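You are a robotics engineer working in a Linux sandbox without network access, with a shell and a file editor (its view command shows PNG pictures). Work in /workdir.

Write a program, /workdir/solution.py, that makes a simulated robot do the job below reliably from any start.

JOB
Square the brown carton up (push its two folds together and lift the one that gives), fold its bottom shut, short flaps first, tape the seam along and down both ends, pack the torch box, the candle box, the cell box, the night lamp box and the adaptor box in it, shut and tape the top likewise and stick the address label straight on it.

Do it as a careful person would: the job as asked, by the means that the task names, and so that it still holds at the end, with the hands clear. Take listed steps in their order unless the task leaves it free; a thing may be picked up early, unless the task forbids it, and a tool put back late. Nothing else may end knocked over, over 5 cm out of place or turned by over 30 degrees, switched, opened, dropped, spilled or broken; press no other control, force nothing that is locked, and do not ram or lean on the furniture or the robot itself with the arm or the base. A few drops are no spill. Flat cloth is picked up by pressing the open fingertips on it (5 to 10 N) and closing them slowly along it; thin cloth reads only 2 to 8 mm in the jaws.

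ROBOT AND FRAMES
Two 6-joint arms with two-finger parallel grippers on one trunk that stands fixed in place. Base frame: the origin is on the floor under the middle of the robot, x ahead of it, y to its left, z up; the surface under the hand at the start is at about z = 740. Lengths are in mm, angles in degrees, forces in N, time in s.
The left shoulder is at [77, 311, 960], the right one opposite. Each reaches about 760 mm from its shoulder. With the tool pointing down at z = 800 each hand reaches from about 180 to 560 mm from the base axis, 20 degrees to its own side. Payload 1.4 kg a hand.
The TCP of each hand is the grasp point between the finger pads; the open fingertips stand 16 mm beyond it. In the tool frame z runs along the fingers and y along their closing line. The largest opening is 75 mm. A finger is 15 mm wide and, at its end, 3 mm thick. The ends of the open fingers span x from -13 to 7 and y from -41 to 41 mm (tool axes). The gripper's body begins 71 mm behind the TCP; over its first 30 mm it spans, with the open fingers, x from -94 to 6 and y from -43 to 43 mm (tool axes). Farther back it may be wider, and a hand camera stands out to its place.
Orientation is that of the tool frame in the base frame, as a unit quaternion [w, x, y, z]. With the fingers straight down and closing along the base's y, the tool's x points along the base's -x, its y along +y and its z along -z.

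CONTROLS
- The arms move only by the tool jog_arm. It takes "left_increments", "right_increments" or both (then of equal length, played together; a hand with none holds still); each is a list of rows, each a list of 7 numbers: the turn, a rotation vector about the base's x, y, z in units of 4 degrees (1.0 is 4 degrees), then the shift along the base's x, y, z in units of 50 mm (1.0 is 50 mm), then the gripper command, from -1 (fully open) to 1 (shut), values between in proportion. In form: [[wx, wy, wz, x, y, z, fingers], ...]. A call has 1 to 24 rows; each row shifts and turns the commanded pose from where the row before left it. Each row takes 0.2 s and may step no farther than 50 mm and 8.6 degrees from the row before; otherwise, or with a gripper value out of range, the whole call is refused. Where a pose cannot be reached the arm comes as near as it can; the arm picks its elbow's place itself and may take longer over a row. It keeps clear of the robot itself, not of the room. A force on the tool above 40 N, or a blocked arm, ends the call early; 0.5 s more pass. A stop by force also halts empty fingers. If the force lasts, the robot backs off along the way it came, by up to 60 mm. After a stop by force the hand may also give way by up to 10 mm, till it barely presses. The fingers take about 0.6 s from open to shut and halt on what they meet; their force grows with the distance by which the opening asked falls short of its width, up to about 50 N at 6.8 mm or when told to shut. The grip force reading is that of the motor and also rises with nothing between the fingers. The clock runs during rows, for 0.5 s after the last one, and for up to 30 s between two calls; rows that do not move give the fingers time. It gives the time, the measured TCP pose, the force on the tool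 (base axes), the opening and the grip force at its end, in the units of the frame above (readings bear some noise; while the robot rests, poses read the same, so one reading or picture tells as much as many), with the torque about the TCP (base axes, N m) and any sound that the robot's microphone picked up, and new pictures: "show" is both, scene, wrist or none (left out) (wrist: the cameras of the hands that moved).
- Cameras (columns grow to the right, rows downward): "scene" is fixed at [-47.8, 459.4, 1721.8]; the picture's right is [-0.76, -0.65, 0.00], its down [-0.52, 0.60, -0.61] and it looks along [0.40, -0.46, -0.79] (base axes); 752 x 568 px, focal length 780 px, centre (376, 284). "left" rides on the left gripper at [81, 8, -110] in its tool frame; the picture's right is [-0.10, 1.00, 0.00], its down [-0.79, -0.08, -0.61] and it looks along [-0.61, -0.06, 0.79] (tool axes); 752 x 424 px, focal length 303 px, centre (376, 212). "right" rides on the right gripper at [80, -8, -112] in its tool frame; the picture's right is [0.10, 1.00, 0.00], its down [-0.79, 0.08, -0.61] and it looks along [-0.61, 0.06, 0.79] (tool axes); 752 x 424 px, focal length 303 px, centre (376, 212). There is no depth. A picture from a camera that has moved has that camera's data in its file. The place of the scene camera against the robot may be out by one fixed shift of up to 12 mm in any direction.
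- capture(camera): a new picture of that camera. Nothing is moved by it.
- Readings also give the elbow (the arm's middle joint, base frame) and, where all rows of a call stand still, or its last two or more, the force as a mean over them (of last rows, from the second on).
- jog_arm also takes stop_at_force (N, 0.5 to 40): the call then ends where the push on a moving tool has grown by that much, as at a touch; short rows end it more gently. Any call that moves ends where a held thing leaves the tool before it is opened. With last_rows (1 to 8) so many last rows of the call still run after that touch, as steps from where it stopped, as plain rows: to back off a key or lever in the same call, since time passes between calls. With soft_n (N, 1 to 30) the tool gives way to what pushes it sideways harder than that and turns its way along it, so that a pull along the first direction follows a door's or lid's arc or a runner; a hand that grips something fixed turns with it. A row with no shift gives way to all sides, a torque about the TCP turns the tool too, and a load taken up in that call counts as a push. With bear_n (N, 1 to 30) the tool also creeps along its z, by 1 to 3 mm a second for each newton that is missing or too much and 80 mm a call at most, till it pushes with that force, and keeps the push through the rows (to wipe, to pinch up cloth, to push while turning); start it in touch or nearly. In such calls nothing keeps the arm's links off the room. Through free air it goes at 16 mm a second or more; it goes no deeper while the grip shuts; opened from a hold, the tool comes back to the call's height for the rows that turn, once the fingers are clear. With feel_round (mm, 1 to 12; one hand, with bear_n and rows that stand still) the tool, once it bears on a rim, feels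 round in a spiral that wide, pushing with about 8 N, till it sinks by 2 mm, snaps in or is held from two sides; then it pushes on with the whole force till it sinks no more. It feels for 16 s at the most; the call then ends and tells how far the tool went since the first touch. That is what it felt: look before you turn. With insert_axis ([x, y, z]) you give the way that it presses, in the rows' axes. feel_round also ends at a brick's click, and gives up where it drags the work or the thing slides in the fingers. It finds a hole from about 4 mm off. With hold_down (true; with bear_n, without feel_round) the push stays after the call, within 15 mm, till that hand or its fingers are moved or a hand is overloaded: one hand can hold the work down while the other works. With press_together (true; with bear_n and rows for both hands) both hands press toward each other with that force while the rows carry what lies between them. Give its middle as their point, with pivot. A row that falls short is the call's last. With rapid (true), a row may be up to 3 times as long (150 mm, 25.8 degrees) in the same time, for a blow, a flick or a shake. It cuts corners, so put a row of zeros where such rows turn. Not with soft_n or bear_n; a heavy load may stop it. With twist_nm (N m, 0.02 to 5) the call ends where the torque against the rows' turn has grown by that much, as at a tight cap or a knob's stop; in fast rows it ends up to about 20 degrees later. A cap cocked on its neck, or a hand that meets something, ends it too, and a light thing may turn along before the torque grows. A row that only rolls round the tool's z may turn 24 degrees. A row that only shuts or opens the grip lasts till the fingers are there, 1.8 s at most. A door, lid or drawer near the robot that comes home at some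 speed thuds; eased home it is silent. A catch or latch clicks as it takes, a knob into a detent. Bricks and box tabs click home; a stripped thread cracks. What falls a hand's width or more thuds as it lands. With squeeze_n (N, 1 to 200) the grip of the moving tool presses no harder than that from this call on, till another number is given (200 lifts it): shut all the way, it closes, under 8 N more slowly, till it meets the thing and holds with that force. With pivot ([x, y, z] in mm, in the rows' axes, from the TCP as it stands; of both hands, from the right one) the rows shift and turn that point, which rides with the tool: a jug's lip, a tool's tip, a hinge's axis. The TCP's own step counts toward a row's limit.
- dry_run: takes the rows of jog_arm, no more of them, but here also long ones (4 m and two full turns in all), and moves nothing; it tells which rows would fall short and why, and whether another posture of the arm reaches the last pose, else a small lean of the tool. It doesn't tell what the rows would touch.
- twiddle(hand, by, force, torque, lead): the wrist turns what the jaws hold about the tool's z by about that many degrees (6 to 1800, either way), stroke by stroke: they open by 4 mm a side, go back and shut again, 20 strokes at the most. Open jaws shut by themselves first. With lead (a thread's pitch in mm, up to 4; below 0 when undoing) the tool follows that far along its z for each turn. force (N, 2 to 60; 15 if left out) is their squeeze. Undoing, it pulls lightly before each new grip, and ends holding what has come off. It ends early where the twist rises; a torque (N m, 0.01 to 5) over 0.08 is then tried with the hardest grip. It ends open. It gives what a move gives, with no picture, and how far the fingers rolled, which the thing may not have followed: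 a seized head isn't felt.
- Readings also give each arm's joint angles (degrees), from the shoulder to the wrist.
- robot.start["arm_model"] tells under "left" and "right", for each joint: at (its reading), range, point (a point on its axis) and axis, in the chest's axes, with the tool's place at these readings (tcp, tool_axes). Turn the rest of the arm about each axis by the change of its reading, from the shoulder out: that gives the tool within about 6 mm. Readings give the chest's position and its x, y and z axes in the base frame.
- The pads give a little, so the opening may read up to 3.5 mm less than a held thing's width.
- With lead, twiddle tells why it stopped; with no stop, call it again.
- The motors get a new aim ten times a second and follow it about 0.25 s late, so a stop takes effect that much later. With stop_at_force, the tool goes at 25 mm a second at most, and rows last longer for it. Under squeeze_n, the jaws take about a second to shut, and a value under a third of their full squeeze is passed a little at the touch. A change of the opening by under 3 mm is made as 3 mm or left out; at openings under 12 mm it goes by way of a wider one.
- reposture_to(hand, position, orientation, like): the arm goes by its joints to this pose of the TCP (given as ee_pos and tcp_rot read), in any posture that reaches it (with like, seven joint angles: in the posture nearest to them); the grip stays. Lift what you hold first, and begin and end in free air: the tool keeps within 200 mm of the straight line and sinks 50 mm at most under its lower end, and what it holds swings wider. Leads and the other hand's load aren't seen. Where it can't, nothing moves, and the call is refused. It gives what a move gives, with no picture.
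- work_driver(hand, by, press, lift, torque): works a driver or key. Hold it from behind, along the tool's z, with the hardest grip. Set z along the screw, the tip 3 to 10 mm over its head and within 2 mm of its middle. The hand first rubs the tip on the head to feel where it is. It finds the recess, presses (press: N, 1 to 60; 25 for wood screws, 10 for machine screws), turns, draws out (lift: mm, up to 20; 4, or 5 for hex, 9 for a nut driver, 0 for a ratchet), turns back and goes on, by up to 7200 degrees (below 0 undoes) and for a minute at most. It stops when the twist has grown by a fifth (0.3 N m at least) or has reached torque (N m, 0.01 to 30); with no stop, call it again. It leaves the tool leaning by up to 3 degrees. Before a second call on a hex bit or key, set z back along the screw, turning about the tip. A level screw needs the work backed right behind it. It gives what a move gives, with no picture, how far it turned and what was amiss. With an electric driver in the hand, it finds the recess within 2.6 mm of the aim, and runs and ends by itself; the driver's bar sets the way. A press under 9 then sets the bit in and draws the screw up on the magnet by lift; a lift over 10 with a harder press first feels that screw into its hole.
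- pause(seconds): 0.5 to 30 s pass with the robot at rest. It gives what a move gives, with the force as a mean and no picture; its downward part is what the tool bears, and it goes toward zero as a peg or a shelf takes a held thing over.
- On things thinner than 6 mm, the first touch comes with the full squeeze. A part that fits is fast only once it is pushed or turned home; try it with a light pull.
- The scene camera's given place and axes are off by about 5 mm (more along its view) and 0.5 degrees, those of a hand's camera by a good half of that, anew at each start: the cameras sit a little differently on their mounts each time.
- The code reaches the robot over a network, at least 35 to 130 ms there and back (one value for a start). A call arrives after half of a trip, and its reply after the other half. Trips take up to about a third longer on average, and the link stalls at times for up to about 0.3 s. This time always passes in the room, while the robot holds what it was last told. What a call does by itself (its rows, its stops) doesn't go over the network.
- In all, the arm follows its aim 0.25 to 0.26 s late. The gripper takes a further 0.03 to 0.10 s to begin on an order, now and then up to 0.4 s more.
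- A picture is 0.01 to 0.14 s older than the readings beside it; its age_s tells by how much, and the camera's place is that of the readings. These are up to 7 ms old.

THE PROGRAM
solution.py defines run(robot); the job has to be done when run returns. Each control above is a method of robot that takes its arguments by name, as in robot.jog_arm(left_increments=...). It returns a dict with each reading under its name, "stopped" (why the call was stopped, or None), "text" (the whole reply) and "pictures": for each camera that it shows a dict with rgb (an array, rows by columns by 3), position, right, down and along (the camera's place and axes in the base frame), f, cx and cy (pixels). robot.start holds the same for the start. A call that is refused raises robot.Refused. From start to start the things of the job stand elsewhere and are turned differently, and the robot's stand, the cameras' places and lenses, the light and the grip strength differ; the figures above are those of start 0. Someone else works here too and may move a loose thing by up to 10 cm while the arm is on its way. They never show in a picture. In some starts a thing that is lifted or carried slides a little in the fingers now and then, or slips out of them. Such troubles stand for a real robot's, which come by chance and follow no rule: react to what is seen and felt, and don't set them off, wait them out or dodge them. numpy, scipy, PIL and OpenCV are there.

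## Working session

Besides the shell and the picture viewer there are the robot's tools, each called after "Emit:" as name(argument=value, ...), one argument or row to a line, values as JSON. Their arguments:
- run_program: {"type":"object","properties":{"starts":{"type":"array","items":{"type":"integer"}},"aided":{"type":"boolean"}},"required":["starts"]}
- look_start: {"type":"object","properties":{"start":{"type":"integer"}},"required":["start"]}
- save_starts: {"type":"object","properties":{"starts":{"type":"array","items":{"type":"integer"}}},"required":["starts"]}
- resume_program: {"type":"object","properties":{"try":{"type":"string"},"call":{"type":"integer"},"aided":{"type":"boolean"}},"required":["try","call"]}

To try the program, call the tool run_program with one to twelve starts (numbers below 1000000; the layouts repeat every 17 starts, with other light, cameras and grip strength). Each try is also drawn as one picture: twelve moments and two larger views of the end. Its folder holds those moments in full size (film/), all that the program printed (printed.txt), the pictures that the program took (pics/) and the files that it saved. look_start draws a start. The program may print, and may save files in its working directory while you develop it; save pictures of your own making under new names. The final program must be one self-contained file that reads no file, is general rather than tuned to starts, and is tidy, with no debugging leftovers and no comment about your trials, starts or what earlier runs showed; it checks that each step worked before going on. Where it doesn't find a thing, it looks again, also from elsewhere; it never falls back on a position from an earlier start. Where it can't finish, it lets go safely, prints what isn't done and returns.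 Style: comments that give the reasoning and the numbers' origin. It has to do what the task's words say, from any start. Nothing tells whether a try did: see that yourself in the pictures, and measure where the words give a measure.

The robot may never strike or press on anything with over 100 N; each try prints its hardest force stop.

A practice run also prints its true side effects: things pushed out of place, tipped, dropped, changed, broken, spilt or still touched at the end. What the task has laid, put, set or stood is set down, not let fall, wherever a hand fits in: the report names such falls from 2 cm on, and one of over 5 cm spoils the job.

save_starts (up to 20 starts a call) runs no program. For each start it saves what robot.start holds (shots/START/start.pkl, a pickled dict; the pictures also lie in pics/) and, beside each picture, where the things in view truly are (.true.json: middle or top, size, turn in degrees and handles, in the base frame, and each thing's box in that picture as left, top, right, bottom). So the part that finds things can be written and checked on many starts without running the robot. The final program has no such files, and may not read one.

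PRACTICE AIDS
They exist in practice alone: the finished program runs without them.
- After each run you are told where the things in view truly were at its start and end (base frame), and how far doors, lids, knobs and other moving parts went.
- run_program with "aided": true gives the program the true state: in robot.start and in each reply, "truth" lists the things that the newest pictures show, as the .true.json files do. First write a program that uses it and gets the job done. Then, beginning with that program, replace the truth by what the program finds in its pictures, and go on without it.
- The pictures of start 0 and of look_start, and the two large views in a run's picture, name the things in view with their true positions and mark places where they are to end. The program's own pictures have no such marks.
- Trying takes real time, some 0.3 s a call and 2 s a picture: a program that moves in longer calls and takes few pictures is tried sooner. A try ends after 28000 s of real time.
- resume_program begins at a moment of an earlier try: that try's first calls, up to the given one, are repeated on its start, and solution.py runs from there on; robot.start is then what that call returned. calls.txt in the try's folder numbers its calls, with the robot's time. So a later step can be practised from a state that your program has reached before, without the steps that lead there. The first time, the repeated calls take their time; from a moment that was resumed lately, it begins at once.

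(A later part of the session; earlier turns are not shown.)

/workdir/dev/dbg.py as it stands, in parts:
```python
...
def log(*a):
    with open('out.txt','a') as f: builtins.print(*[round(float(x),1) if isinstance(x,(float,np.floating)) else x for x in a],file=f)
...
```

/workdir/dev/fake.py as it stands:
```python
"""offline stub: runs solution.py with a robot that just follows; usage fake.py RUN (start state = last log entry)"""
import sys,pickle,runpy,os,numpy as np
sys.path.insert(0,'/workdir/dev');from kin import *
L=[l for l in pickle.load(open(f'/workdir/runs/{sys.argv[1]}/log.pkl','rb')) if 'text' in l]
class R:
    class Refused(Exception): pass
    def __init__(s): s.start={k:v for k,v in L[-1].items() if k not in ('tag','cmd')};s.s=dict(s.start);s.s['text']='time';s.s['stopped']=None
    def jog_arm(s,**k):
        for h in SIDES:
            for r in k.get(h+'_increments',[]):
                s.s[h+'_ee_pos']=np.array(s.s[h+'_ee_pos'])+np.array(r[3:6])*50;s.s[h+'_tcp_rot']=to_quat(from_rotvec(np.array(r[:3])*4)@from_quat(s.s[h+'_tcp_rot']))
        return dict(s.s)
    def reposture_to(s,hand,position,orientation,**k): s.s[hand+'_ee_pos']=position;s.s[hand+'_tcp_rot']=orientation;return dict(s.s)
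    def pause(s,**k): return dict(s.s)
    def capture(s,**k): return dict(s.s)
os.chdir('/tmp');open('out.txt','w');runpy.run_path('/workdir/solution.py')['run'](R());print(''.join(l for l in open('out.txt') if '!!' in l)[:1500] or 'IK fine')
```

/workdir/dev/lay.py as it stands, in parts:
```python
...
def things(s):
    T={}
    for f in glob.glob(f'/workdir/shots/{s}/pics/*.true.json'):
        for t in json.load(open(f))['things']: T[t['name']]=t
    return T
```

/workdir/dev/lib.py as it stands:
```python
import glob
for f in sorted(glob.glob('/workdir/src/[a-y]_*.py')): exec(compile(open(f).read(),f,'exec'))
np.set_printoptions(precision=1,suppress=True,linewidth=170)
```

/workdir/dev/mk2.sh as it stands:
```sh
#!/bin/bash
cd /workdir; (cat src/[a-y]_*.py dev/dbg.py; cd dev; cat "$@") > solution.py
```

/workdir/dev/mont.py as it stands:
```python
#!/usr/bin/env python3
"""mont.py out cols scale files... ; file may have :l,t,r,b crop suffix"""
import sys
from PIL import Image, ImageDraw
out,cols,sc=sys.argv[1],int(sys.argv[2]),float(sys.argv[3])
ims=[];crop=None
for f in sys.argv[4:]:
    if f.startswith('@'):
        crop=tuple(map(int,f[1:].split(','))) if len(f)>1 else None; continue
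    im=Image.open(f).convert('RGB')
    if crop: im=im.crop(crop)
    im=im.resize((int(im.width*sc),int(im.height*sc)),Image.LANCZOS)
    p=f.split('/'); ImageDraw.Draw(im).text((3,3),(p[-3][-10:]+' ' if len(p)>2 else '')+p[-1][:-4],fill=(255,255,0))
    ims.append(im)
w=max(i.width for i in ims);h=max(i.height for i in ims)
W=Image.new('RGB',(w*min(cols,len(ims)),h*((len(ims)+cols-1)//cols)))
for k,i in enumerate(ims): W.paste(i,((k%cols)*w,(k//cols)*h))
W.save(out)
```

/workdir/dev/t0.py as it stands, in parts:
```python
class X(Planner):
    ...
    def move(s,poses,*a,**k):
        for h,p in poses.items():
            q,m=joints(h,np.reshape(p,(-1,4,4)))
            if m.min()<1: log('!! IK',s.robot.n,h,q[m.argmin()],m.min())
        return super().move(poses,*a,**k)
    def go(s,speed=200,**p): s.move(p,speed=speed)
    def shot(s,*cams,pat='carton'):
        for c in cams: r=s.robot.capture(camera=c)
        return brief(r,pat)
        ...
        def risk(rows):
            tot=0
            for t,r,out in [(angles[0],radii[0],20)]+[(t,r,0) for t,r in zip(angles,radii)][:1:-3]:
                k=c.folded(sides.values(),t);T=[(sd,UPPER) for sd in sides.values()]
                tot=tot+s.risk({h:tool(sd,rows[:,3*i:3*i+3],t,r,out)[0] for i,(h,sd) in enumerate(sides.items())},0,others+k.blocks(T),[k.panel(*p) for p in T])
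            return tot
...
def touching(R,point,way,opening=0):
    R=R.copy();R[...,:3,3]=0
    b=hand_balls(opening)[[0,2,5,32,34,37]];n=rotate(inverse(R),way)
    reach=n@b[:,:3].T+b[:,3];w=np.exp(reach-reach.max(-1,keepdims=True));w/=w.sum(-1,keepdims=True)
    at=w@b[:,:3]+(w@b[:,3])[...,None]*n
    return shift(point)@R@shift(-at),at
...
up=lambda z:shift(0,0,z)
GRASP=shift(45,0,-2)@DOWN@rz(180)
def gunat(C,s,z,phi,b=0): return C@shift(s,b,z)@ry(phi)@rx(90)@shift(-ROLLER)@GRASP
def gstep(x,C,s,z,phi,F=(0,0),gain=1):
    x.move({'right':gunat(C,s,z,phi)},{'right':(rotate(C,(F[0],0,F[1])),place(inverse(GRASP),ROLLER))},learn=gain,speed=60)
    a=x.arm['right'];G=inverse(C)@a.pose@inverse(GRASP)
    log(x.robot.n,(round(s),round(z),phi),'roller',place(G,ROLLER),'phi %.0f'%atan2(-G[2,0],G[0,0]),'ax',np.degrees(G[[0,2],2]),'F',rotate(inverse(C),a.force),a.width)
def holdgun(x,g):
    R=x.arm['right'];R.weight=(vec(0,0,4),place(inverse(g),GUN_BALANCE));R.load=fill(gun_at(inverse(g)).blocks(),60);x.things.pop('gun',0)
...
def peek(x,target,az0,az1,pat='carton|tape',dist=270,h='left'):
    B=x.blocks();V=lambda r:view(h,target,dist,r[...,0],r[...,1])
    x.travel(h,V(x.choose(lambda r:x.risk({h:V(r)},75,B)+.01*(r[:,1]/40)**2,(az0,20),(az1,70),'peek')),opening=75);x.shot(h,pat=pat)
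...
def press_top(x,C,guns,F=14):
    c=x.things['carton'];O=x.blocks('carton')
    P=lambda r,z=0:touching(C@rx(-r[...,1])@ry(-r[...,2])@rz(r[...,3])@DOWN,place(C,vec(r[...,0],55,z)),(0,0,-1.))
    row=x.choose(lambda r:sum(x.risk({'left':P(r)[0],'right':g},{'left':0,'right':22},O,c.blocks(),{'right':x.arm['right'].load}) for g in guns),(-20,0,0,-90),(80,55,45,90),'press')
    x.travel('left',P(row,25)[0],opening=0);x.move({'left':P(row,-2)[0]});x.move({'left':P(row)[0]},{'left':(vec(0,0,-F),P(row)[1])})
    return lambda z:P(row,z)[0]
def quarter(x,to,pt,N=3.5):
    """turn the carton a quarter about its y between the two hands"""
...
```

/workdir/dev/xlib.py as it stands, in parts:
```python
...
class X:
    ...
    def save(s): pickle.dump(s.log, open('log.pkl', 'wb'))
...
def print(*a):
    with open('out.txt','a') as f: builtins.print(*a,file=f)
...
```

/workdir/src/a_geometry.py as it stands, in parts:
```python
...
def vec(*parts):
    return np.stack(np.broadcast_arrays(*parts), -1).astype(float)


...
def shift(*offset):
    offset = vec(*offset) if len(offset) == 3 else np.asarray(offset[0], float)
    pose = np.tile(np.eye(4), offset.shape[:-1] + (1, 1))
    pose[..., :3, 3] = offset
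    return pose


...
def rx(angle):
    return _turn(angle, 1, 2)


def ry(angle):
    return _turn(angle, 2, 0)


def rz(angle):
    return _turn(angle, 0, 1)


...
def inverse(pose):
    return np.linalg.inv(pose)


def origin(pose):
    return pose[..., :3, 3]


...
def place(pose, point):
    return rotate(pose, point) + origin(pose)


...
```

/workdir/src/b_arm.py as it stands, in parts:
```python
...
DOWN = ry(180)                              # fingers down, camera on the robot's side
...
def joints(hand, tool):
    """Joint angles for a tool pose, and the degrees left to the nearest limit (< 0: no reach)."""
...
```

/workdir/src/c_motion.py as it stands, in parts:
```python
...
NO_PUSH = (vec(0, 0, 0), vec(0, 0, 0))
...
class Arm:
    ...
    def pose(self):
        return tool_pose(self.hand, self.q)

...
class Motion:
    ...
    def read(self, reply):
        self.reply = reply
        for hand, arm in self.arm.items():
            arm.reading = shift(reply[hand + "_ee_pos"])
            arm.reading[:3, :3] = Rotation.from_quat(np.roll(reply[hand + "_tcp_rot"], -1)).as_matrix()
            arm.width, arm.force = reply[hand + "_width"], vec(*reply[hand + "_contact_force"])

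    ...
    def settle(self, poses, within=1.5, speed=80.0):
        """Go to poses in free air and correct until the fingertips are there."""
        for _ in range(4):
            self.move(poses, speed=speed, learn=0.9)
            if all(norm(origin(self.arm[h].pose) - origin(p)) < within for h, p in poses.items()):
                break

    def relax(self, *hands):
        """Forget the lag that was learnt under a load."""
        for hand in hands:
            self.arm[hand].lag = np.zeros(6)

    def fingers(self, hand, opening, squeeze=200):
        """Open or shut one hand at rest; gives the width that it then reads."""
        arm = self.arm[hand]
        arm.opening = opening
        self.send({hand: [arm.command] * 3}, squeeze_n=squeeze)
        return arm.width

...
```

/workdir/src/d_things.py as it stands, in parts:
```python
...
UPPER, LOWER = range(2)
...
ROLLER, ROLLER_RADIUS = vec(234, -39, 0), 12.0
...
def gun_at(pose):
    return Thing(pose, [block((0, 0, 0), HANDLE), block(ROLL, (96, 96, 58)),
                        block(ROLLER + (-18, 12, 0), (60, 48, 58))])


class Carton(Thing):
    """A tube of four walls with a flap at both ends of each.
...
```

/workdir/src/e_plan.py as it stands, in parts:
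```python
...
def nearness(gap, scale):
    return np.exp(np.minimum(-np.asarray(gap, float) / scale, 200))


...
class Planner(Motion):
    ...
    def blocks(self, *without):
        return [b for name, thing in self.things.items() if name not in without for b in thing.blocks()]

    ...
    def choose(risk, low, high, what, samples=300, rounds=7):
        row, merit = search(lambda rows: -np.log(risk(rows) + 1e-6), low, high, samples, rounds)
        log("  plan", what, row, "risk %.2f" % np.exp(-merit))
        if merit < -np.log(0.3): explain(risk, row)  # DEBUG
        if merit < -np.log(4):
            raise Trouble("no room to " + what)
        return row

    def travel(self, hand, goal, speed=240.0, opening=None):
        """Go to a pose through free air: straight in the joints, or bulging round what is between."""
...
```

View /tmp/m.png

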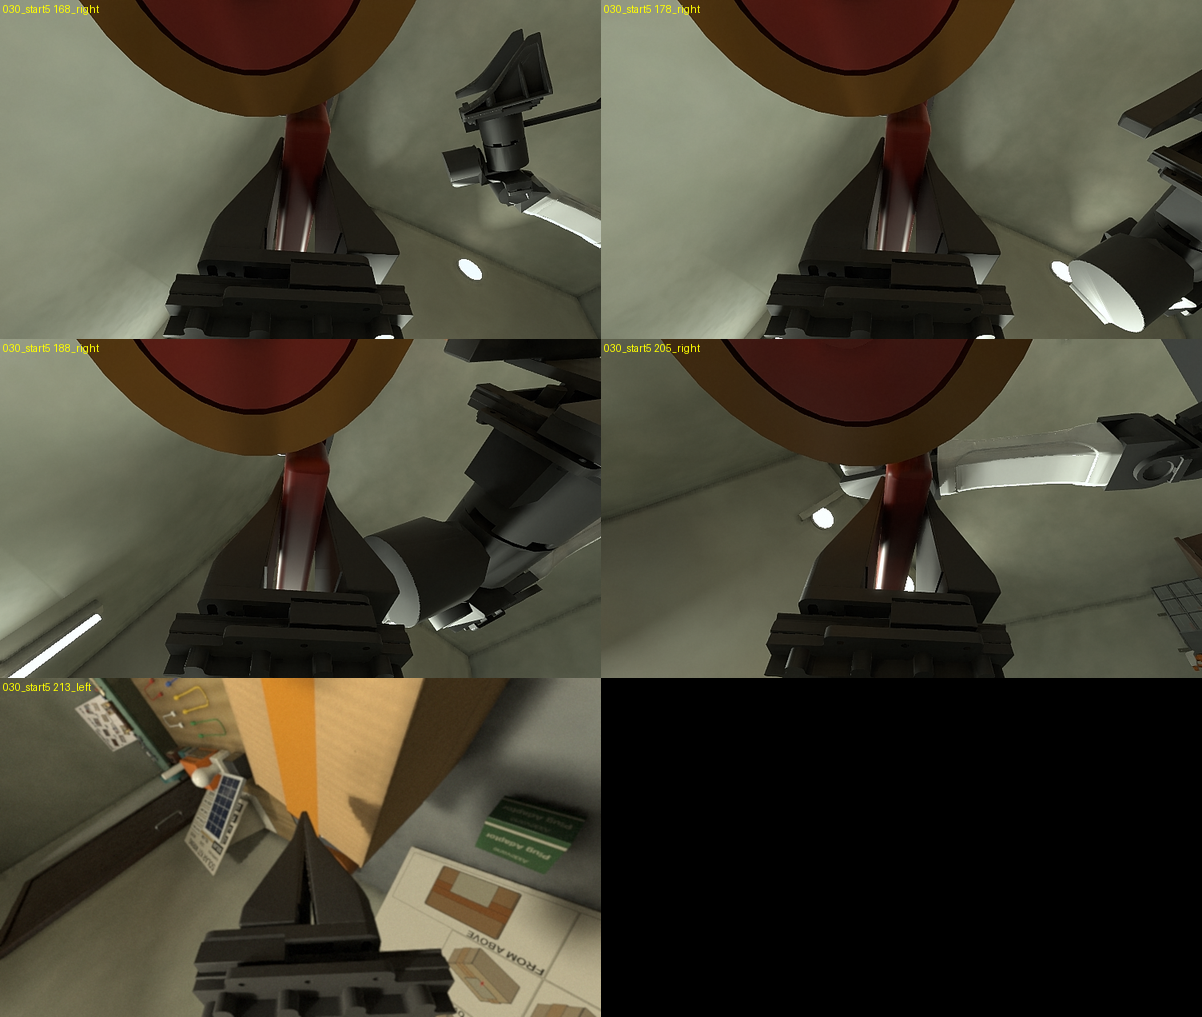

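```bash
cd /workdir && python dev/mont.py /tmp/m.png 3 0.56 runs/003_start6/pics/00[1-5]_right.png runs/012_start5/pics/01[0379]_left.png
```

```text
(no output)
```

View /tmp/m.png

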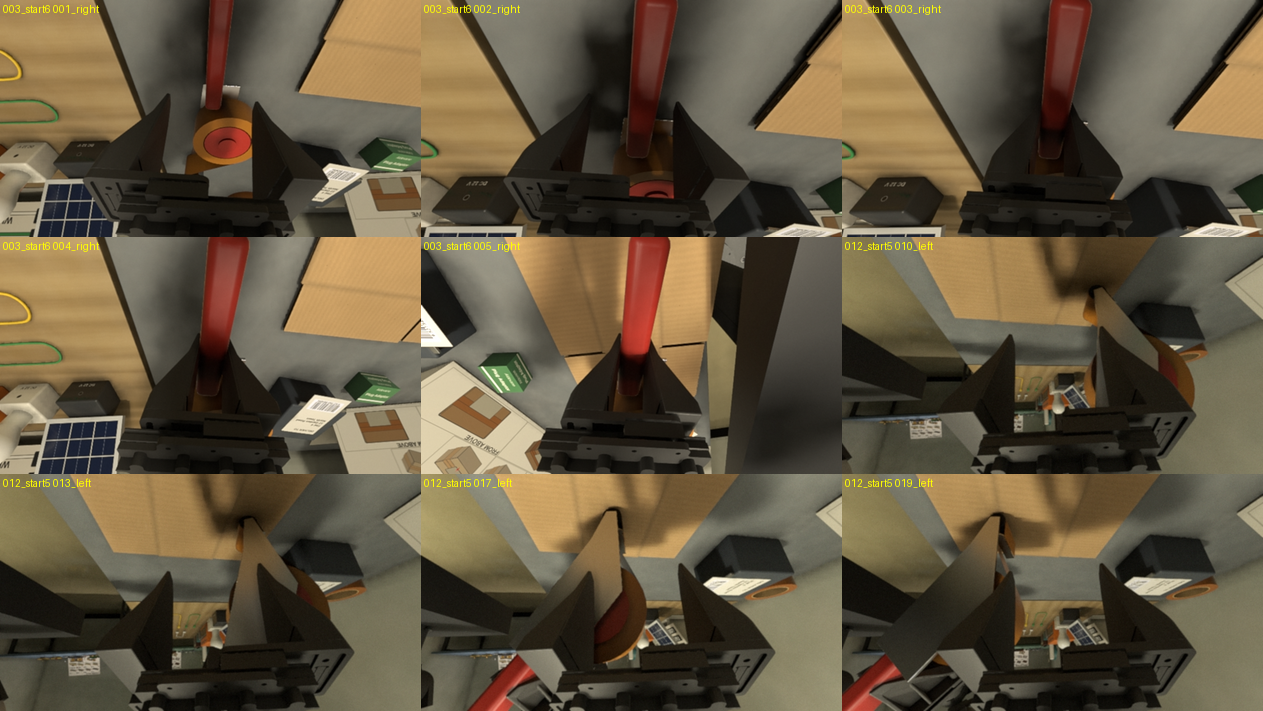

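```bash
cd /workdir
python dev/mont.py /tmp/m.png 3 0.56 runs/002_start6/pics/0{05,07,09,11,12,13}_right.png
```

```text
(no output)
```

View /tmp/m.png

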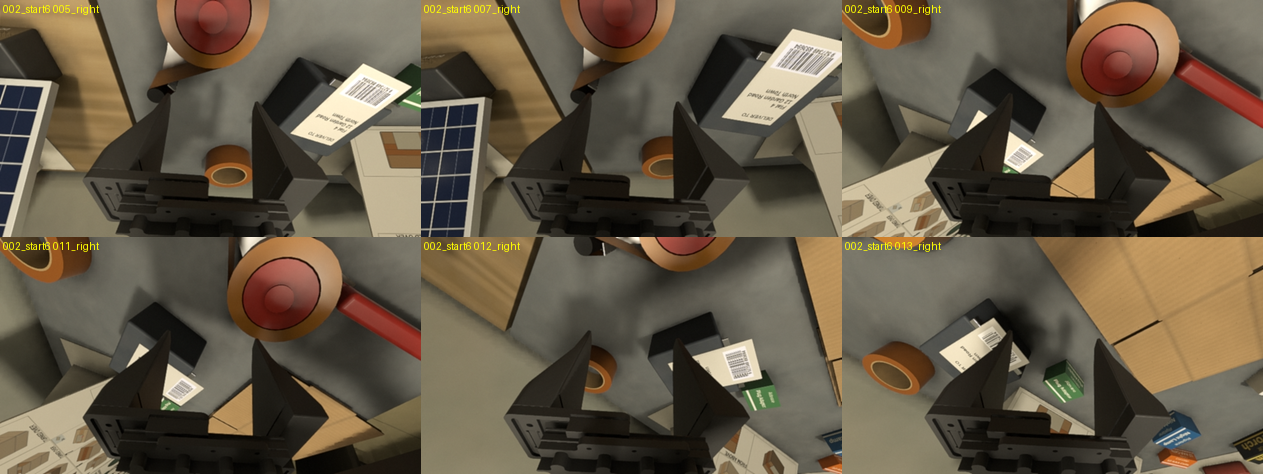

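```bash
cd /workdir && python - <<'E'
from PIL import Image
import numpy as np
L=[('002_start6/pics/005_right',(240,90,380,200)),('002_start6/pics/012_right',(250,0,390,110)),('012_start5/pics/017_left',(280,40,420,150)),('012_start5/pics/019_left',(210,50,350,160)),('012_start5/pics/010_left',(390,70,530,180)),('012_start5/pics/013_left',(370,60,510,170))]
W=Image.new('RGB',(420*3,330*2))
for i,(f,b) in enumerate(L):
    im=Image.open(f'runs/{f}.png').convert('RGB').crop(b).resize((420,330),Image.BICUBIC)
    im=Image.fromarray((255*(np.array(im)/255)**.55).astype('uint8'))
    W.paste(im,(i%3*420,i//3*330))
W.save('/tmp/m.png')
E
python dev/mont.py /tmp/m2.png 2 0.7 runs/027_start5/pics/195_left.png runs/028_start5/pics/21[058]_left.png
```

```text
(no output)
```

View /tmp/m.png

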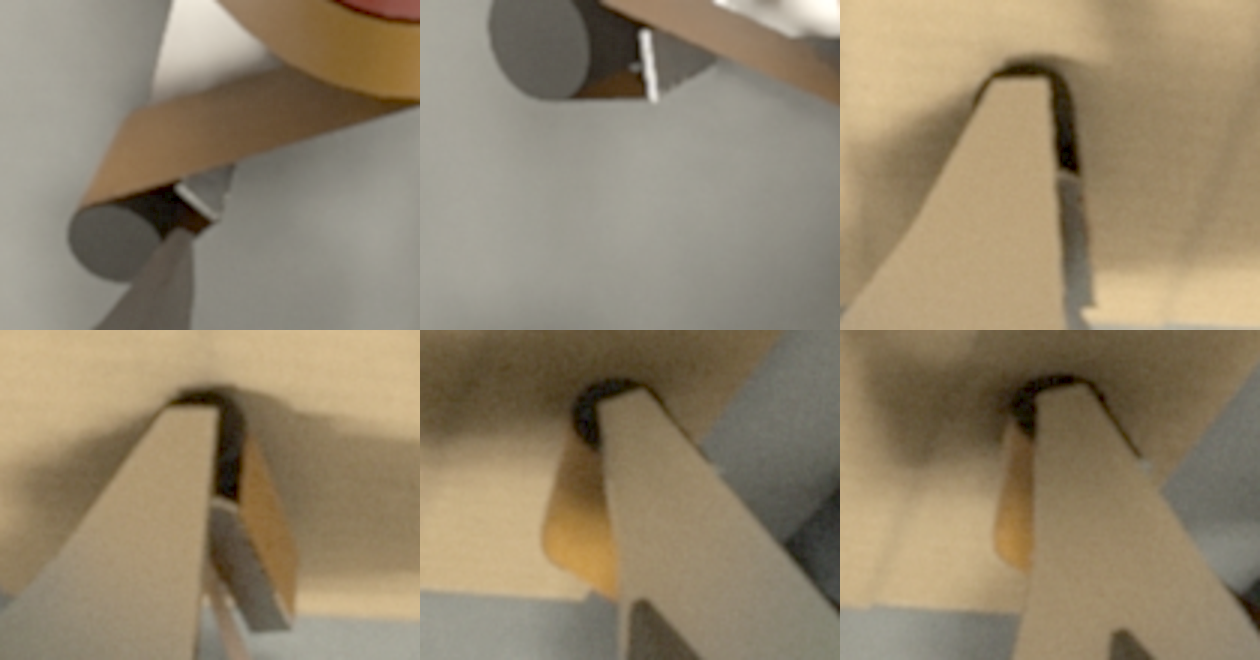

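View /tmp/m2.png

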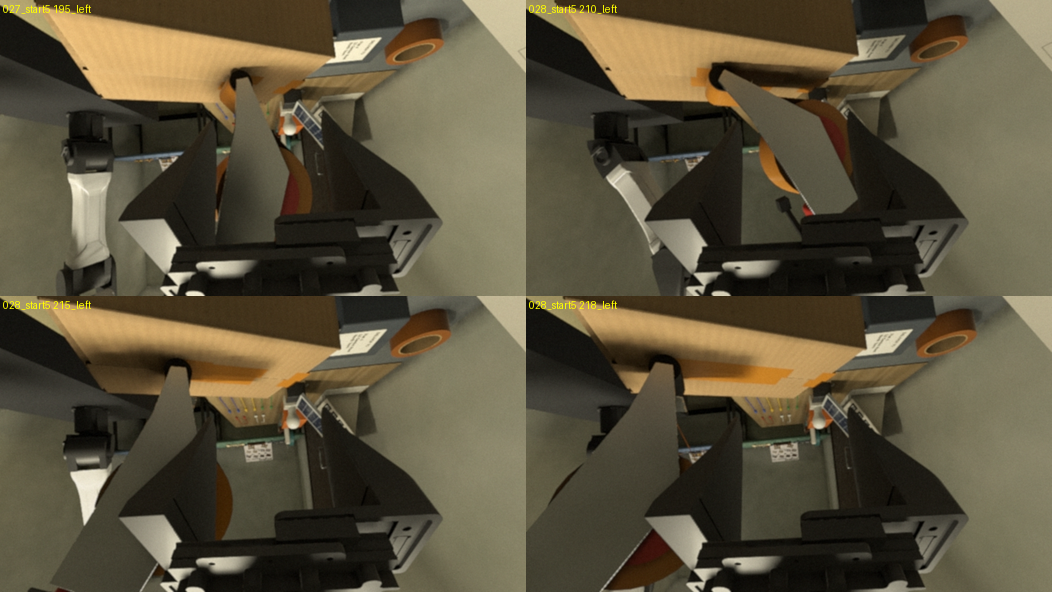

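```bash
cd /workdir && tail -16 runs/030_start5/calls.txt | cut -c1-100; python - <<'E'
exec(open('dev/lib.py').read());exec(open('dev/t0.py').read())
np.set_printoptions(precision=1,suppress=True,linewidth=200)
C=shift(444,22,866)@rz(-25)@shift(0,-76.75,0)@up(54.5)
for want,got in (((-124,12,54),(-124.8,1.1,16.6,54,0,-.8)),((-129,-12,54),(-134.4,9.6,2.2,54,1.3,-2.6)),((-126,-12,54),(-128.5,9.7,3.3,54,.6,-3)),((-126,-30,54),(-127,19.8,4,53,.3,-6.1)),((-126,-48,54),(-126.7,32,4.3,53,.3,-9.5)),((-145,-50,60),(-134.1,32.1,3.9,56,.7,-9.5)),((-160,-35,66),(-159.9,-.5,-33.5,66,.5,-.4))):
    P=gunat(C,*want);G=C@shift(got[:3])@rz(got[4])@rx(-got[5])@ry(got[3])@rx(90)@shift(-ROLLER)@GRASP
    print(joints('right',P)[0],joints('right',G)[0],origin(P),origin(G),place(G@inverse(GRASP),ROLLER))
E
python dev/mont.py /tmp/m.png 2 2.2 @380,60,680,320 runs/030_start5/film/*{09,10}*.png; ls runs/030_start5/film
```

```text
156 268.1 s jog_arm
157 269.1 s jog_arm
158 271.0 s jog_arm
159 272.0 s jog_arm
160 273.0 s jog_arm
161 274.1 s jog_arm
162 275.1 s jog_arm
163 276.1 s jog_arm
164 276.1 s capture
165 277.5 s jog_arm
166 278.7 s jog_arm
167 279.8 s jog_arm
168 281.4 s jog_arm
169 283.1 s jog_arm
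170 283.2 s capture
171 283.2 s capture
[ 69.7 -29.  143.5 -24.5  94.7 -36. ] [ 69.9 -29.6 143.5 -24.7  94.9 -36.1] [ 227.9   40.3 1108.3] [ 226.6   39.4 1112.9] [298.9   6.2 937.1]
[ 71.  -27.2 148.2 -31.   96.  -36. ] [ 71.5 -28.  147.9 -32.5  95.2 -36.2] [ 223.4   42.4 1084.3] [ 218.6   44.4 1098.4] [293.8  17.9 922.7]
[ 70.2 -27.3 148.3 -31.   95.2 -36. ] [ 70.5 -28.1 148.1 -33.   94.8 -36.3] [ 226.1   41.1 1084.3] [ 223.8   41.8 1099.5] [299.2  15.5 923.8]
[ 70.2 -25.4 151.6 -36.3  95.2 -36. ] [ 71.3 -26.4 150.8 -40.5  95.9 -37.6] [ 226.1   41.1 1066.3] [ 222.9   43.5 1098.1] [304.8  24.1 924.5]
[ 70.2 -22.8 154.8 -42.   95.2 -36. ] [ 71.1 -23.9 153.3 -49.   95.8 -38. ] [ 226.1   41.1 1048.3] [ 224.    45.1 1097.2] [310.3  35.  924.8]
[ 69.2 -24.1 153.5 -39.4  94.2 -30. ] [ 69.8 -25.2 152.7 -47.1  94.  -34.7] [ 226.    41.2 1053.7] [ 225.4   43.3 1100.8] [303.6  38.2 924.4]
[ 66.9 -27.  149.5 -32.5  91.9 -24. ] [ 66.5 -27.7 149.9 -32.6  91.  -24. ] [ 230.    39.3 1074. ] [ 229.2   37.3 1075.5] [266.4  19.6 887. ]
00_163s.png
01_172s.png
02_181s.png
03_192s.png
04_202s.png
05_213s.png
06_236s.png
07_249s.png
08_264s.png
09_279s.png
10_283s.png
11_283s.png
```

View /tmp/m.png

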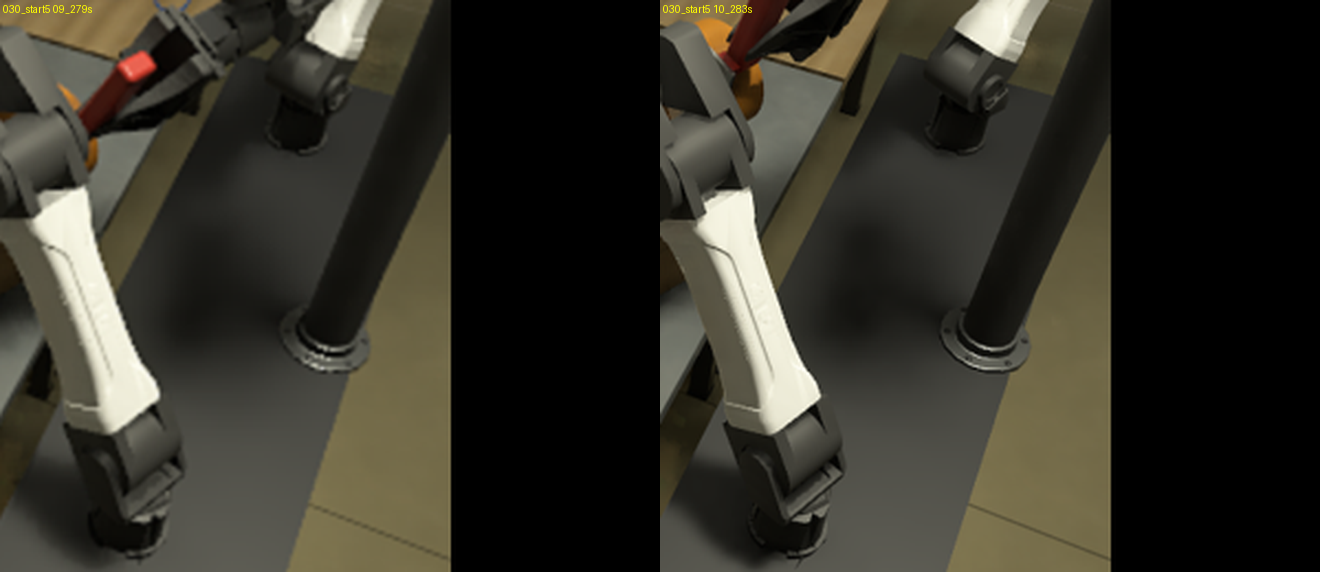

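```bash
cd /workdir && cat >> dev/t0.py <<'E'
def press_look(x,C,guns,target,F=14):
    c=x.things['carton'];O=x.blocks('carton')
    P=lambda r,z=0:touching(C@rx(-r[...,1])@ry(-r[...,2])@rz(r[...,3])@DOWN,place(C,vec(r[...,0],62,z)),(0,0,-1.))
    def seen(r):
        T=P(r)[0];d=place(inverse(T),place(C,target))-(81,8,-110);v=(d@vec(-.79,-.08,-.61))/(d@vec(-.61,-.06,.79))
        cam=place(inverse(C)@T,(81,8,-110))
        return nearness(.5-abs(v),.1)+.1*nearness(-115-cam[...,0],10)+(cam[...,2]/200)**2
    row=x.choose(lambda r:seen(r)+sum(x.risk({'left':P(r)[0],'right':g},{'left':0,'right':22},O,c.blocks(),{'right':x.arm['right'].load}) for g in guns),(-70,0,0,-150),(40,60,45,150),'press')
    log(place(inverse(C)@P(row)[0],(81,8,-110)))
    x.travel('left',P(row,25)[0],opening=0);x.move({'left':P(row,-2)[0]});x.move({'left':P(row)[0]},{'left':(vec(0,0,-F),P(row)[1])})
    return lambda z:P(row,z)[0]
E
cat > dev/e25.py <<'E'
def run(robot):
    x = X(robot);L,R=x.arm['left'],x.arm['right'];L.opening=0
    c=x.things['carton']=Carton(shift(444,22,866)@rz(-25)@shift(0,-76.75,0));c.flaps[UPPER]=90
    C=c.pose@up(54.5);holdgun(x,GRASP);gstep(x,C,-102,16,54)
    x.go(left=up(30)@L.pose)
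    P=press_look(x,C,[R.pose,gunat(C,-126,-45,40)],(-125,0,0))
    S=lambda:x.shot('left',pat='gun')
    gstep(x,C,-102,12,54,(0,-6),0);S()
    gstep(x,C,-102,14,54,(0,0),0);gstep(x,C,-124,12,54,(0,0),0);S();gstep(x,C,-129,-12,54,(0,0),0);S()
    gstep(x,C,-129,-12,44,(0,0),0);S();gstep(x,C,-129,-12,36,(0,0),0);S()
    gstep(x,C,-140,-12,36,(0,0),0);S()
    for z in (-12,-30,-48): gstep(x,C,-125.5,z,36,(5,0),0);S()
    for phi in (46,56,66): gstep(x,C,-125.5,z,phi,(4,0),0);S()
    gstep(x,C,-145,-70,66,(0,0),0);S();gstep(x,C,-190,-40,80,(0,0),0);gstep(x,C,-190,80,80,(0,0),0);S()
E
dev/mk2.sh t0.py e25.py; python dev/fake.py 030_start5; grep -E -A1 'plan|why' /tmp/out.txt
```

```text
IK fine
  plan press [-36.8  57.3  39.7 -61.5] risk 0.31
     why | | | | joint4
[-138.5  164.4  -16.1]
```

Emit:
resume_program(
  try="030_start5",
  call=158,
  aided=true,
)

```text
start 5: the program ran to its end; ended at 304 s after 37 calls; force stops 0; side effects: parcel front bottom is still touched; parcel gun is still touched; picture: runs/031_start5/film.png
truly, at the start (base frame, mm): brown carton middle [410.0, 35.0, 742.0], turned -90.0 degrees; torch box middle [402.0, 399.0, 759.0], turned -8.0 degrees; brown carton inside top [365.0, 35.0, 818.0], turned -90.0 degrees; candle box middle [284.0, 288.0, 755.0], turned 93.0 degrees; cell box middle [648.0, 256.0, 752.0], turned -21.0 degrees; night lamp box middle [490.0, 240.0, 760.0], turned -4.0 degrees; adaptor box middle [606.0, 55.0, 760.0], turned -100.0 degrees; address label middle [630.0, -210.0, 815.0], turned -90.0 degrees; brown carton back bottom flap middle [321.0, -115.0, 751.0], turned to 0.0 degrees (shut 90.0, open 0.0); brown carton front bottom flap middle [321.0, 35.0, 742.0], turned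 to 0.0 degrees (shut 90.0, open 0.0); brown carton left bottom flap middle [325.0, 70.0, 748.0], turned to 0.0 degrees (shut 90.0, open 0.0); brown carton back wall middle [410.0, -115.0, 751.0], turned to 178.0 degrees (shut 90.0, open 0.0); brown carton left wall middle [410.0, 70.0, 748.0], turned to 2.0 degrees (shut 90.0, open 0.0); brown carton back top flap middle [499.0, -115.0, 751.0], turned to 0.0 degrees (shut 90.0, open 0.0); brown carton front top flap middle [499.0, 35.0, 742.0], turned to 0.0 degrees (shut 90.0, open 0.0); brown carton left top flap middle [495.0, 70.0, 748.0], turned to 0.0 degrees (shut 90.0, open 0.0)
truly, at the end (base frame, mm): brown carton middle [463.0, 28.0, 866.0], turned 159.0 degrees; torch box middle [402.0, 399.0, 759.0], turned -8.0 degrees; candle box middle [284.0, 288.0, 755.0], turned 93.0 degrees; cell box middle [648.0, 256.0, 752.0], turned -21.0 degrees; night lamp box middle [490.0, 240.0, 760.0], turned -4.0 degrees; adaptor box middle [606.0, 55.0, 760.0], turned -100.0 degrees; address label middle [630.0, -210.0, 815.0], turned -90.0 degrees; brown carton right bottom flap middle [364.0, -17.0, 910.0], turned to 94.6 degrees (shut 90.0, open 0.0); red tape gun middle [259.0, 16.0, 1134.0], turned -44.0 degrees; brown carton front bottom flap middle [450.0, -7.0, 917.0], turned to 90.1 degrees (shut 90.0, open 0.0); brown carton right wall middle [329.0, -2.0, 866.0], turned to 88.0 degrees (shut 90.0, open 0.0); brown carton back bottom flap middle [417.0, -77.0, 917.0], turned to 90.4 degrees (shut 90.0, open 0.0); brown carton right top flap middle [329.0, -2.0, 781.0], turned to 0.0 degrees (shut 90.0, open 0.0); brown carton back wall middle [403.0, -113.0, 867.0], turned to 92.0 degrees (shut 90.0,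 open 0.0); brown carton front top flap middle [461.0, 23.0, 777.0], turned to 8.5 degrees (shut 90.0, open 0.0); brown carton left top flap middle [537.0, -83.0, 781.0], turned to -0.0 degrees (shut 90.0, open 0.0)
truly, parts that move: brown carton back bottom flap turns from 90 (shut) to 0 (open) degrees: 0 at the start, 0 to 90.4 on the way, 90.4 at the end; brown carton front bottom flap turns from 90 (shut) to 0 (open) degrees: 0 at the start, 0 to 90.1 on the way, 90.1 at the end; brown carton left bottom flap turns from 90 (shut) to 0 (open) degrees: 0 at the start, 0 to 0 on the way, 0 at the end; brown carton back wall turns from 90 (shut) to 0 (open) degrees: 178 at the start, 92 to 178 on the way, 92 at the end; brown carton left wall turns from 90 (shut) to 0 (open) degrees: 2 at the start, 2 to 2 on the way, 2 at the end; brown carton back top flap turns from 90 (shut) to 0 (open) degrees: 0 at the start, -3.2 to 1.5 on the way, 1.5 at the end; brown carton front top flap turns from 90 (shut) to 0 (open) degrees: 0 at the start, 0 to 13.3 on the way, 8.5 at the end; brown carton left top flap turns from 90 (shut) to 0 (open) degrees: 0 at the start, 0 to 0 on the way, -0 at the end
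```

```bash
cd /workdir && cut -c1-130 runs/031_start5/out.txt | grep -v '   T'; python dev/mont.py /tmp/m.png 4 0.45 runs/031_start5/pics/*left.png
```

```text
3 (-102, 16, 54) roller [-101.     1.9   17.8] phi 54 ax [ 0.1 -0.6] F [ 0.9  0.1 -6. ] 21.8
  plan press [-60.2  52.6  37.6 -67.4] risk 0.28
[-152.9  173.8   -4.8]
8 (-102, 12, 54) roller [-102.7    0.4   15.1] phi 54 ax [ 0.2 -0.1] F [-0.  -0.9  5.6] 21.8
10 (-102, 14, 54) roller [-99.9   2.3  17.7] phi 54 ax [-0.2 -0.7] F [-0.2 -0.4 -1.5] 21.8
11 (-124, 12, 54) roller [-123.3    1.8   17.6] phi 54 ax [-0.1 -0.7] F [ 0.4 -0.  -2.3] 21.8
  >> 13 heard: rip
13 (-129, -12, 54) roller [-133.8   10.5    3.5] phi 55 ax [ 0.7 -2.7] F [-1.4 -1.3  1.3] 21.8
15 (-129, -12, 44) roller [-135.8    9.9   -2.2] phi 44 ax [ 1.3 -1.6] F [ 0.5 -1.1 -0.5] 21.8
17 (-129, -12, 36) roller [-136.6    9.1   -6.3] phi 37 ax [ 2.  -0.8] F [ 0.1 -0.4 -0.7] 21.8
19 (-140, -12, 36) roller [-139.8    3.7   -7.1] phi 35 ax [ 0.6 -0.5] F [ 1.4 -1.3 -1.7] 21.8
21 (-126, -12, 36) roller [-119.8   -1.    -6.1] phi 35 ax [-1.  -0.1] F [-4.  -0.7 -4. ] 21.8
23 (-126, -30, 36) roller [-117.2    6.2   -7.1] phi 34 ax [-1.1 -2.8] F [-5.7 -1.5  0. ] 21.8
25 (-126, -48, 36) roller [-115.1   13.8   -9.4] phi 32 ax [-0.7 -5.1] F [-6.8 -0.8  4.1] 21.8
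27 (-126, -48, 46) roller [-113.4   19.5   -3.2] phi 43 ax [-0.7 -6.9] F [-6.  -1.1  0.2] 21.8
29 (-126, -48, 56) roller [-110.7   24.3    2.1] phi 52 ax [-1. -8.] F [-5.2 -0.4 -1.4] 21.8
  >> 31 heard: rip
31 (-126, -48, 66) roller [-107.2   29.5    6.4] phi 62 ax [-1.2 -8.9] F [-5.6 -0.4 -2.4] 21.8
33 (-145, -70, 66) roller [-116.6   40.9    4.8] phi 60 ax [ -1.9 -12.4] F [ 2.3 -0.9  4.8] 21.8
  >> 35 heard: snap
35 (-190, -40, 80) roller [-191.7   -1.6  -39.1] phi 81 ax [-0.2  0.3] F [-0.8 -0.8 -5.7] 21.8
36 (-190, 80, 80) roller [-193.3   -2.2   78.1] phi 81 ax [0.1 0.6] F [ 0.3 -0.6 -6.2] 21.8
```

View /tmp/m.png

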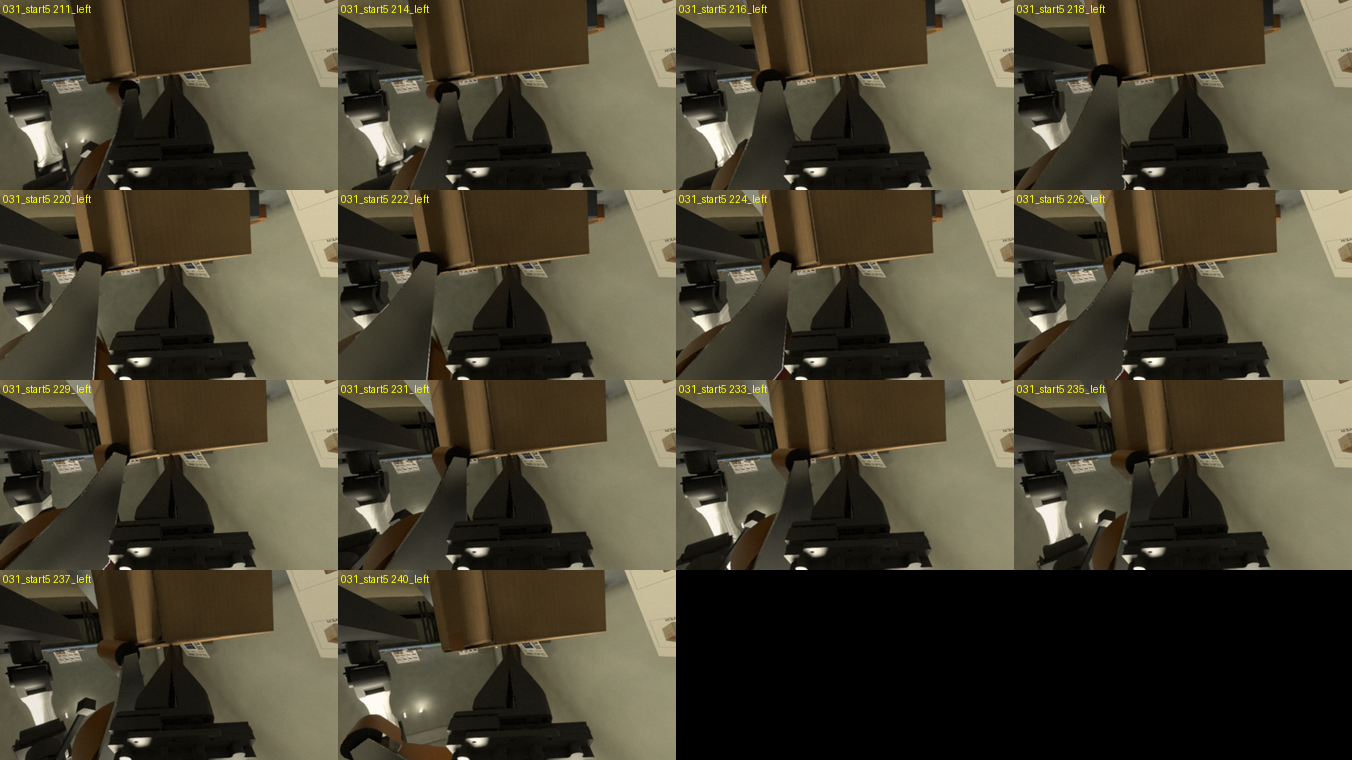

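```bash
cd /workdir && python - <<'E'
from PIL import Image
import numpy as np
L=[(211,285,200),(214,240,200),(216,215,180),(220,205,160),(222,195,160),(226,255,160),(235,280,180),(240,130,360)]
W=Image.new('RGB',(330*4,330*2))
for i,(f,u,v) in enumerate(L):
    r=55 if f!=240 else 130
    im=Image.open(f'runs/031_start5/pics/{f}_left.png').convert('RGB').crop((u-r,v-r,u+r,v+r)).resize((330,330),Image.BICUBIC)
    im=Image.fromarray((255*np.clip(np.array(im)[::-1]/170,0,1)**.55).astype('uint8'))
    W.paste(im,(i%4*330,i//4*330))
W.save('/tmp/m.png')
E
grep '   T' runs/031_start5/out.txt
```

```text
   T red tape gun:[284, 10, 1074] yaw -21.0 tilt 92
   T red tape gun:[265, 18, 1073] yaw -21.0 tilt 92
   T red tape gun:[257, 25, 1061] yaw -18.0 tilt 94
   T red tape gun:[235, 37, 1047] yaw -19.0 tilt 93
   T red tape gun:[218, 45, 1034] yaw -20.0 tilt 92
   T red tape gun:[213, 43, 1031] yaw -22.0 tilt 91
   T red tape gun:[227, 35, 1032] yaw -23.0 tilt 91
   T red tape gun:[228, 36, 1031] yaw -22.0 tilt 94
   T red tape gun:[228, 38, 1028] yaw -20.0 tilt 96
   T red tape gun:[249, 28, 1045] yaw -18.0 tilt 97
   T red tape gun:[272, 18, 1058] yaw -15.0 tilt 98
   T red tape gun:[296, 8, 1066] yaw -12.0 tilt 97
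   T red tape gun:[290, 10, 1065] yaw -11.0 tilt 100
   T red tape gun:[259, 16, 1134] yaw -44.0 tilt 86
```

View /tmp/m.png

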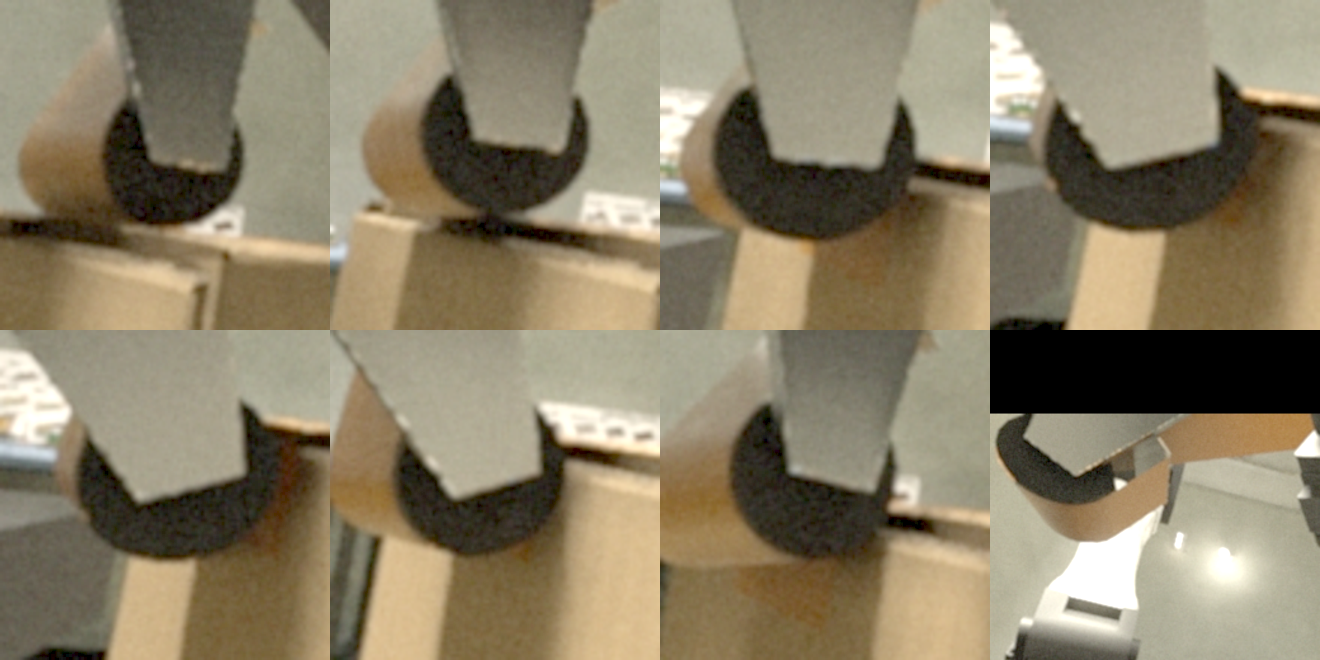

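```bash
cd /workdir
cat > dev/e26.py <<'E'
def run(robot):
    x = X(robot);L,R=x.arm['left'],x.arm['right'];L.opening=0
    c=x.things['carton']=Carton(shift(444,22,866)@rz(-25)@shift(0,-76.75,0));c.flaps[UPPER]=90
    H2=shift(340,-450,769)@rz(60)
    C=c.pose@up(54.5);holdgun(x,GRASP);gstep(x,C,-102,16,54)
    x.go(left=up(30)@L.pose)
    P=press_top(x,C,[R.pose,gunat(C,-40,12,55),gunat(C,-126,-45,40)],18)
    gstep(x,C,-102,12,54,(0,-6),0);gstep(x,C,-110,12,46,(0,-5),0)
    gstep(x,C,-110,16,42,(0,0),0);gstep(x,C,-142,16,40,(0,0),0);gstep(x,C,-145,-22,40,(0,0),1);gstep(x,C,-143,-20,40,(0,0),1)
    for z in (-20,-35,-50): gstep(x,C,-133,z,40,(3.5,0),0)
    gstep(x,C,-160,-55,50,(0,0),0);gstep(x,C,-180,-50,70,(0,0),0);gstep(x,C,-190,-20,80,(0,0),0);gstep(x,C,-190,30,80,(0,0),0);gstep(x,C,-190,70,80,(0,0),0)
    x.go(left=P(40));x.travel('left',shift(400,250,1020)@ry(-40)@DOWN,opening=75)
    x.travel('right',up(50)@H2@GRASP,150);x.settle({'right':up(15)@H2@GRASP});x.go(40,right=H2@GRASP);R.weight=NO_PUSH;R.load=None;x.relax('right');x.go(40,right=H2@GRASP);x.fingers('right',75);x.go(right=up(70)@H2@GRASP);x.things['gun']=gun_at(H2)
    peek(x,place(C,(-110,0,-20)),-40,30,h='right',dist=230);x.travel('right',shift(330,-400,1000)@ry(-30)@DOWN)
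    peek(x,place(C,(60,-30,0)),-90,-20,dist=270);x.shot('scene')
    quarter(x,c.pose@ry(90),(-85,-11));quarter(x,c.pose@ry(90),(0,-45))
E
dev/mk2.sh t0.py e26.py; python dev/fake.py 030_start5; grep -E 'plan|why' /tmp/out.txt
```

```text
  plan press [ 76.8  48.5  26.1 -37.1] risk 0.26
  plan move the arm [ -6.4 -10.2  -8.8  -7.   -4.3  12.1] risk 0.04
  plan peek [22.4 20. ] risk 0.00
  plan move the arm [-3.2 -2.2 -5.  -0.9  2.8 -2.3] risk 0.01
  plan peek [-25.6  20. ] risk 0.00
  plan squeeze left [-86.3  66.2  30. ] risk 8.15
     why | joint0 | | joint-6Traceback (most recent call last):
  File "/workdir/dev/fake.py", line 16, in <module>
    os.chdir('/tmp');open('out.txt','w');runpy.run_path('/workdir/solution.py')['run'](R());print(''.join(l for l in open('out.txt') if '!!' in l)[:1500] or 'IK fine')
                                         ~~~~~~~~~~~~~~~~~~~~~~~~~~~~~~~~~~~~~~~~~~~~~^^^^^
  File "/workdir/solution.py", line 779, in run
    quarter(x,c.pose@ry(90),(-85,-11));quarter(x,c.pose@ry(90),(0,-45))
    ~~~~~~~^^^^^^^^^^^^^^^^^^^^^^^^^^^
  File "/workdir/solution.py", line 743, in quarter
    rows[h]=x.choose(lambda r:sum(x.risk({h:tool(h,r,C)[0]},0,O,c.but(pose=C).blocks(),alone=True) for C in (C0,way(.5),way(1)))+.3*cos(r[:,1])**2,(-180,35,-180),(180,90,180),'squeeze '+h)
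            ~~~~~~~~^^^^^^^^^^^^^^^^^^^^^^^^^^^^^^^^^^^^^^^^^^^^^^^^^^^^^^^^^^^^^^^^^^^^^^^^^^^^^^^^^^^^^^^^^^^^^^^^^^^^^^^^^^^^^^^^^^^^^^^^^^^^^^^^^^^^^^^^^^^^^^^^^^^^^^^^^^^^^^^^^^^^^^^^
  File "/workdir/solution.py", line 567, in choose
    raise Trouble("no room to " + what)
<run_path>.Trouble: no room to squeeze left
```

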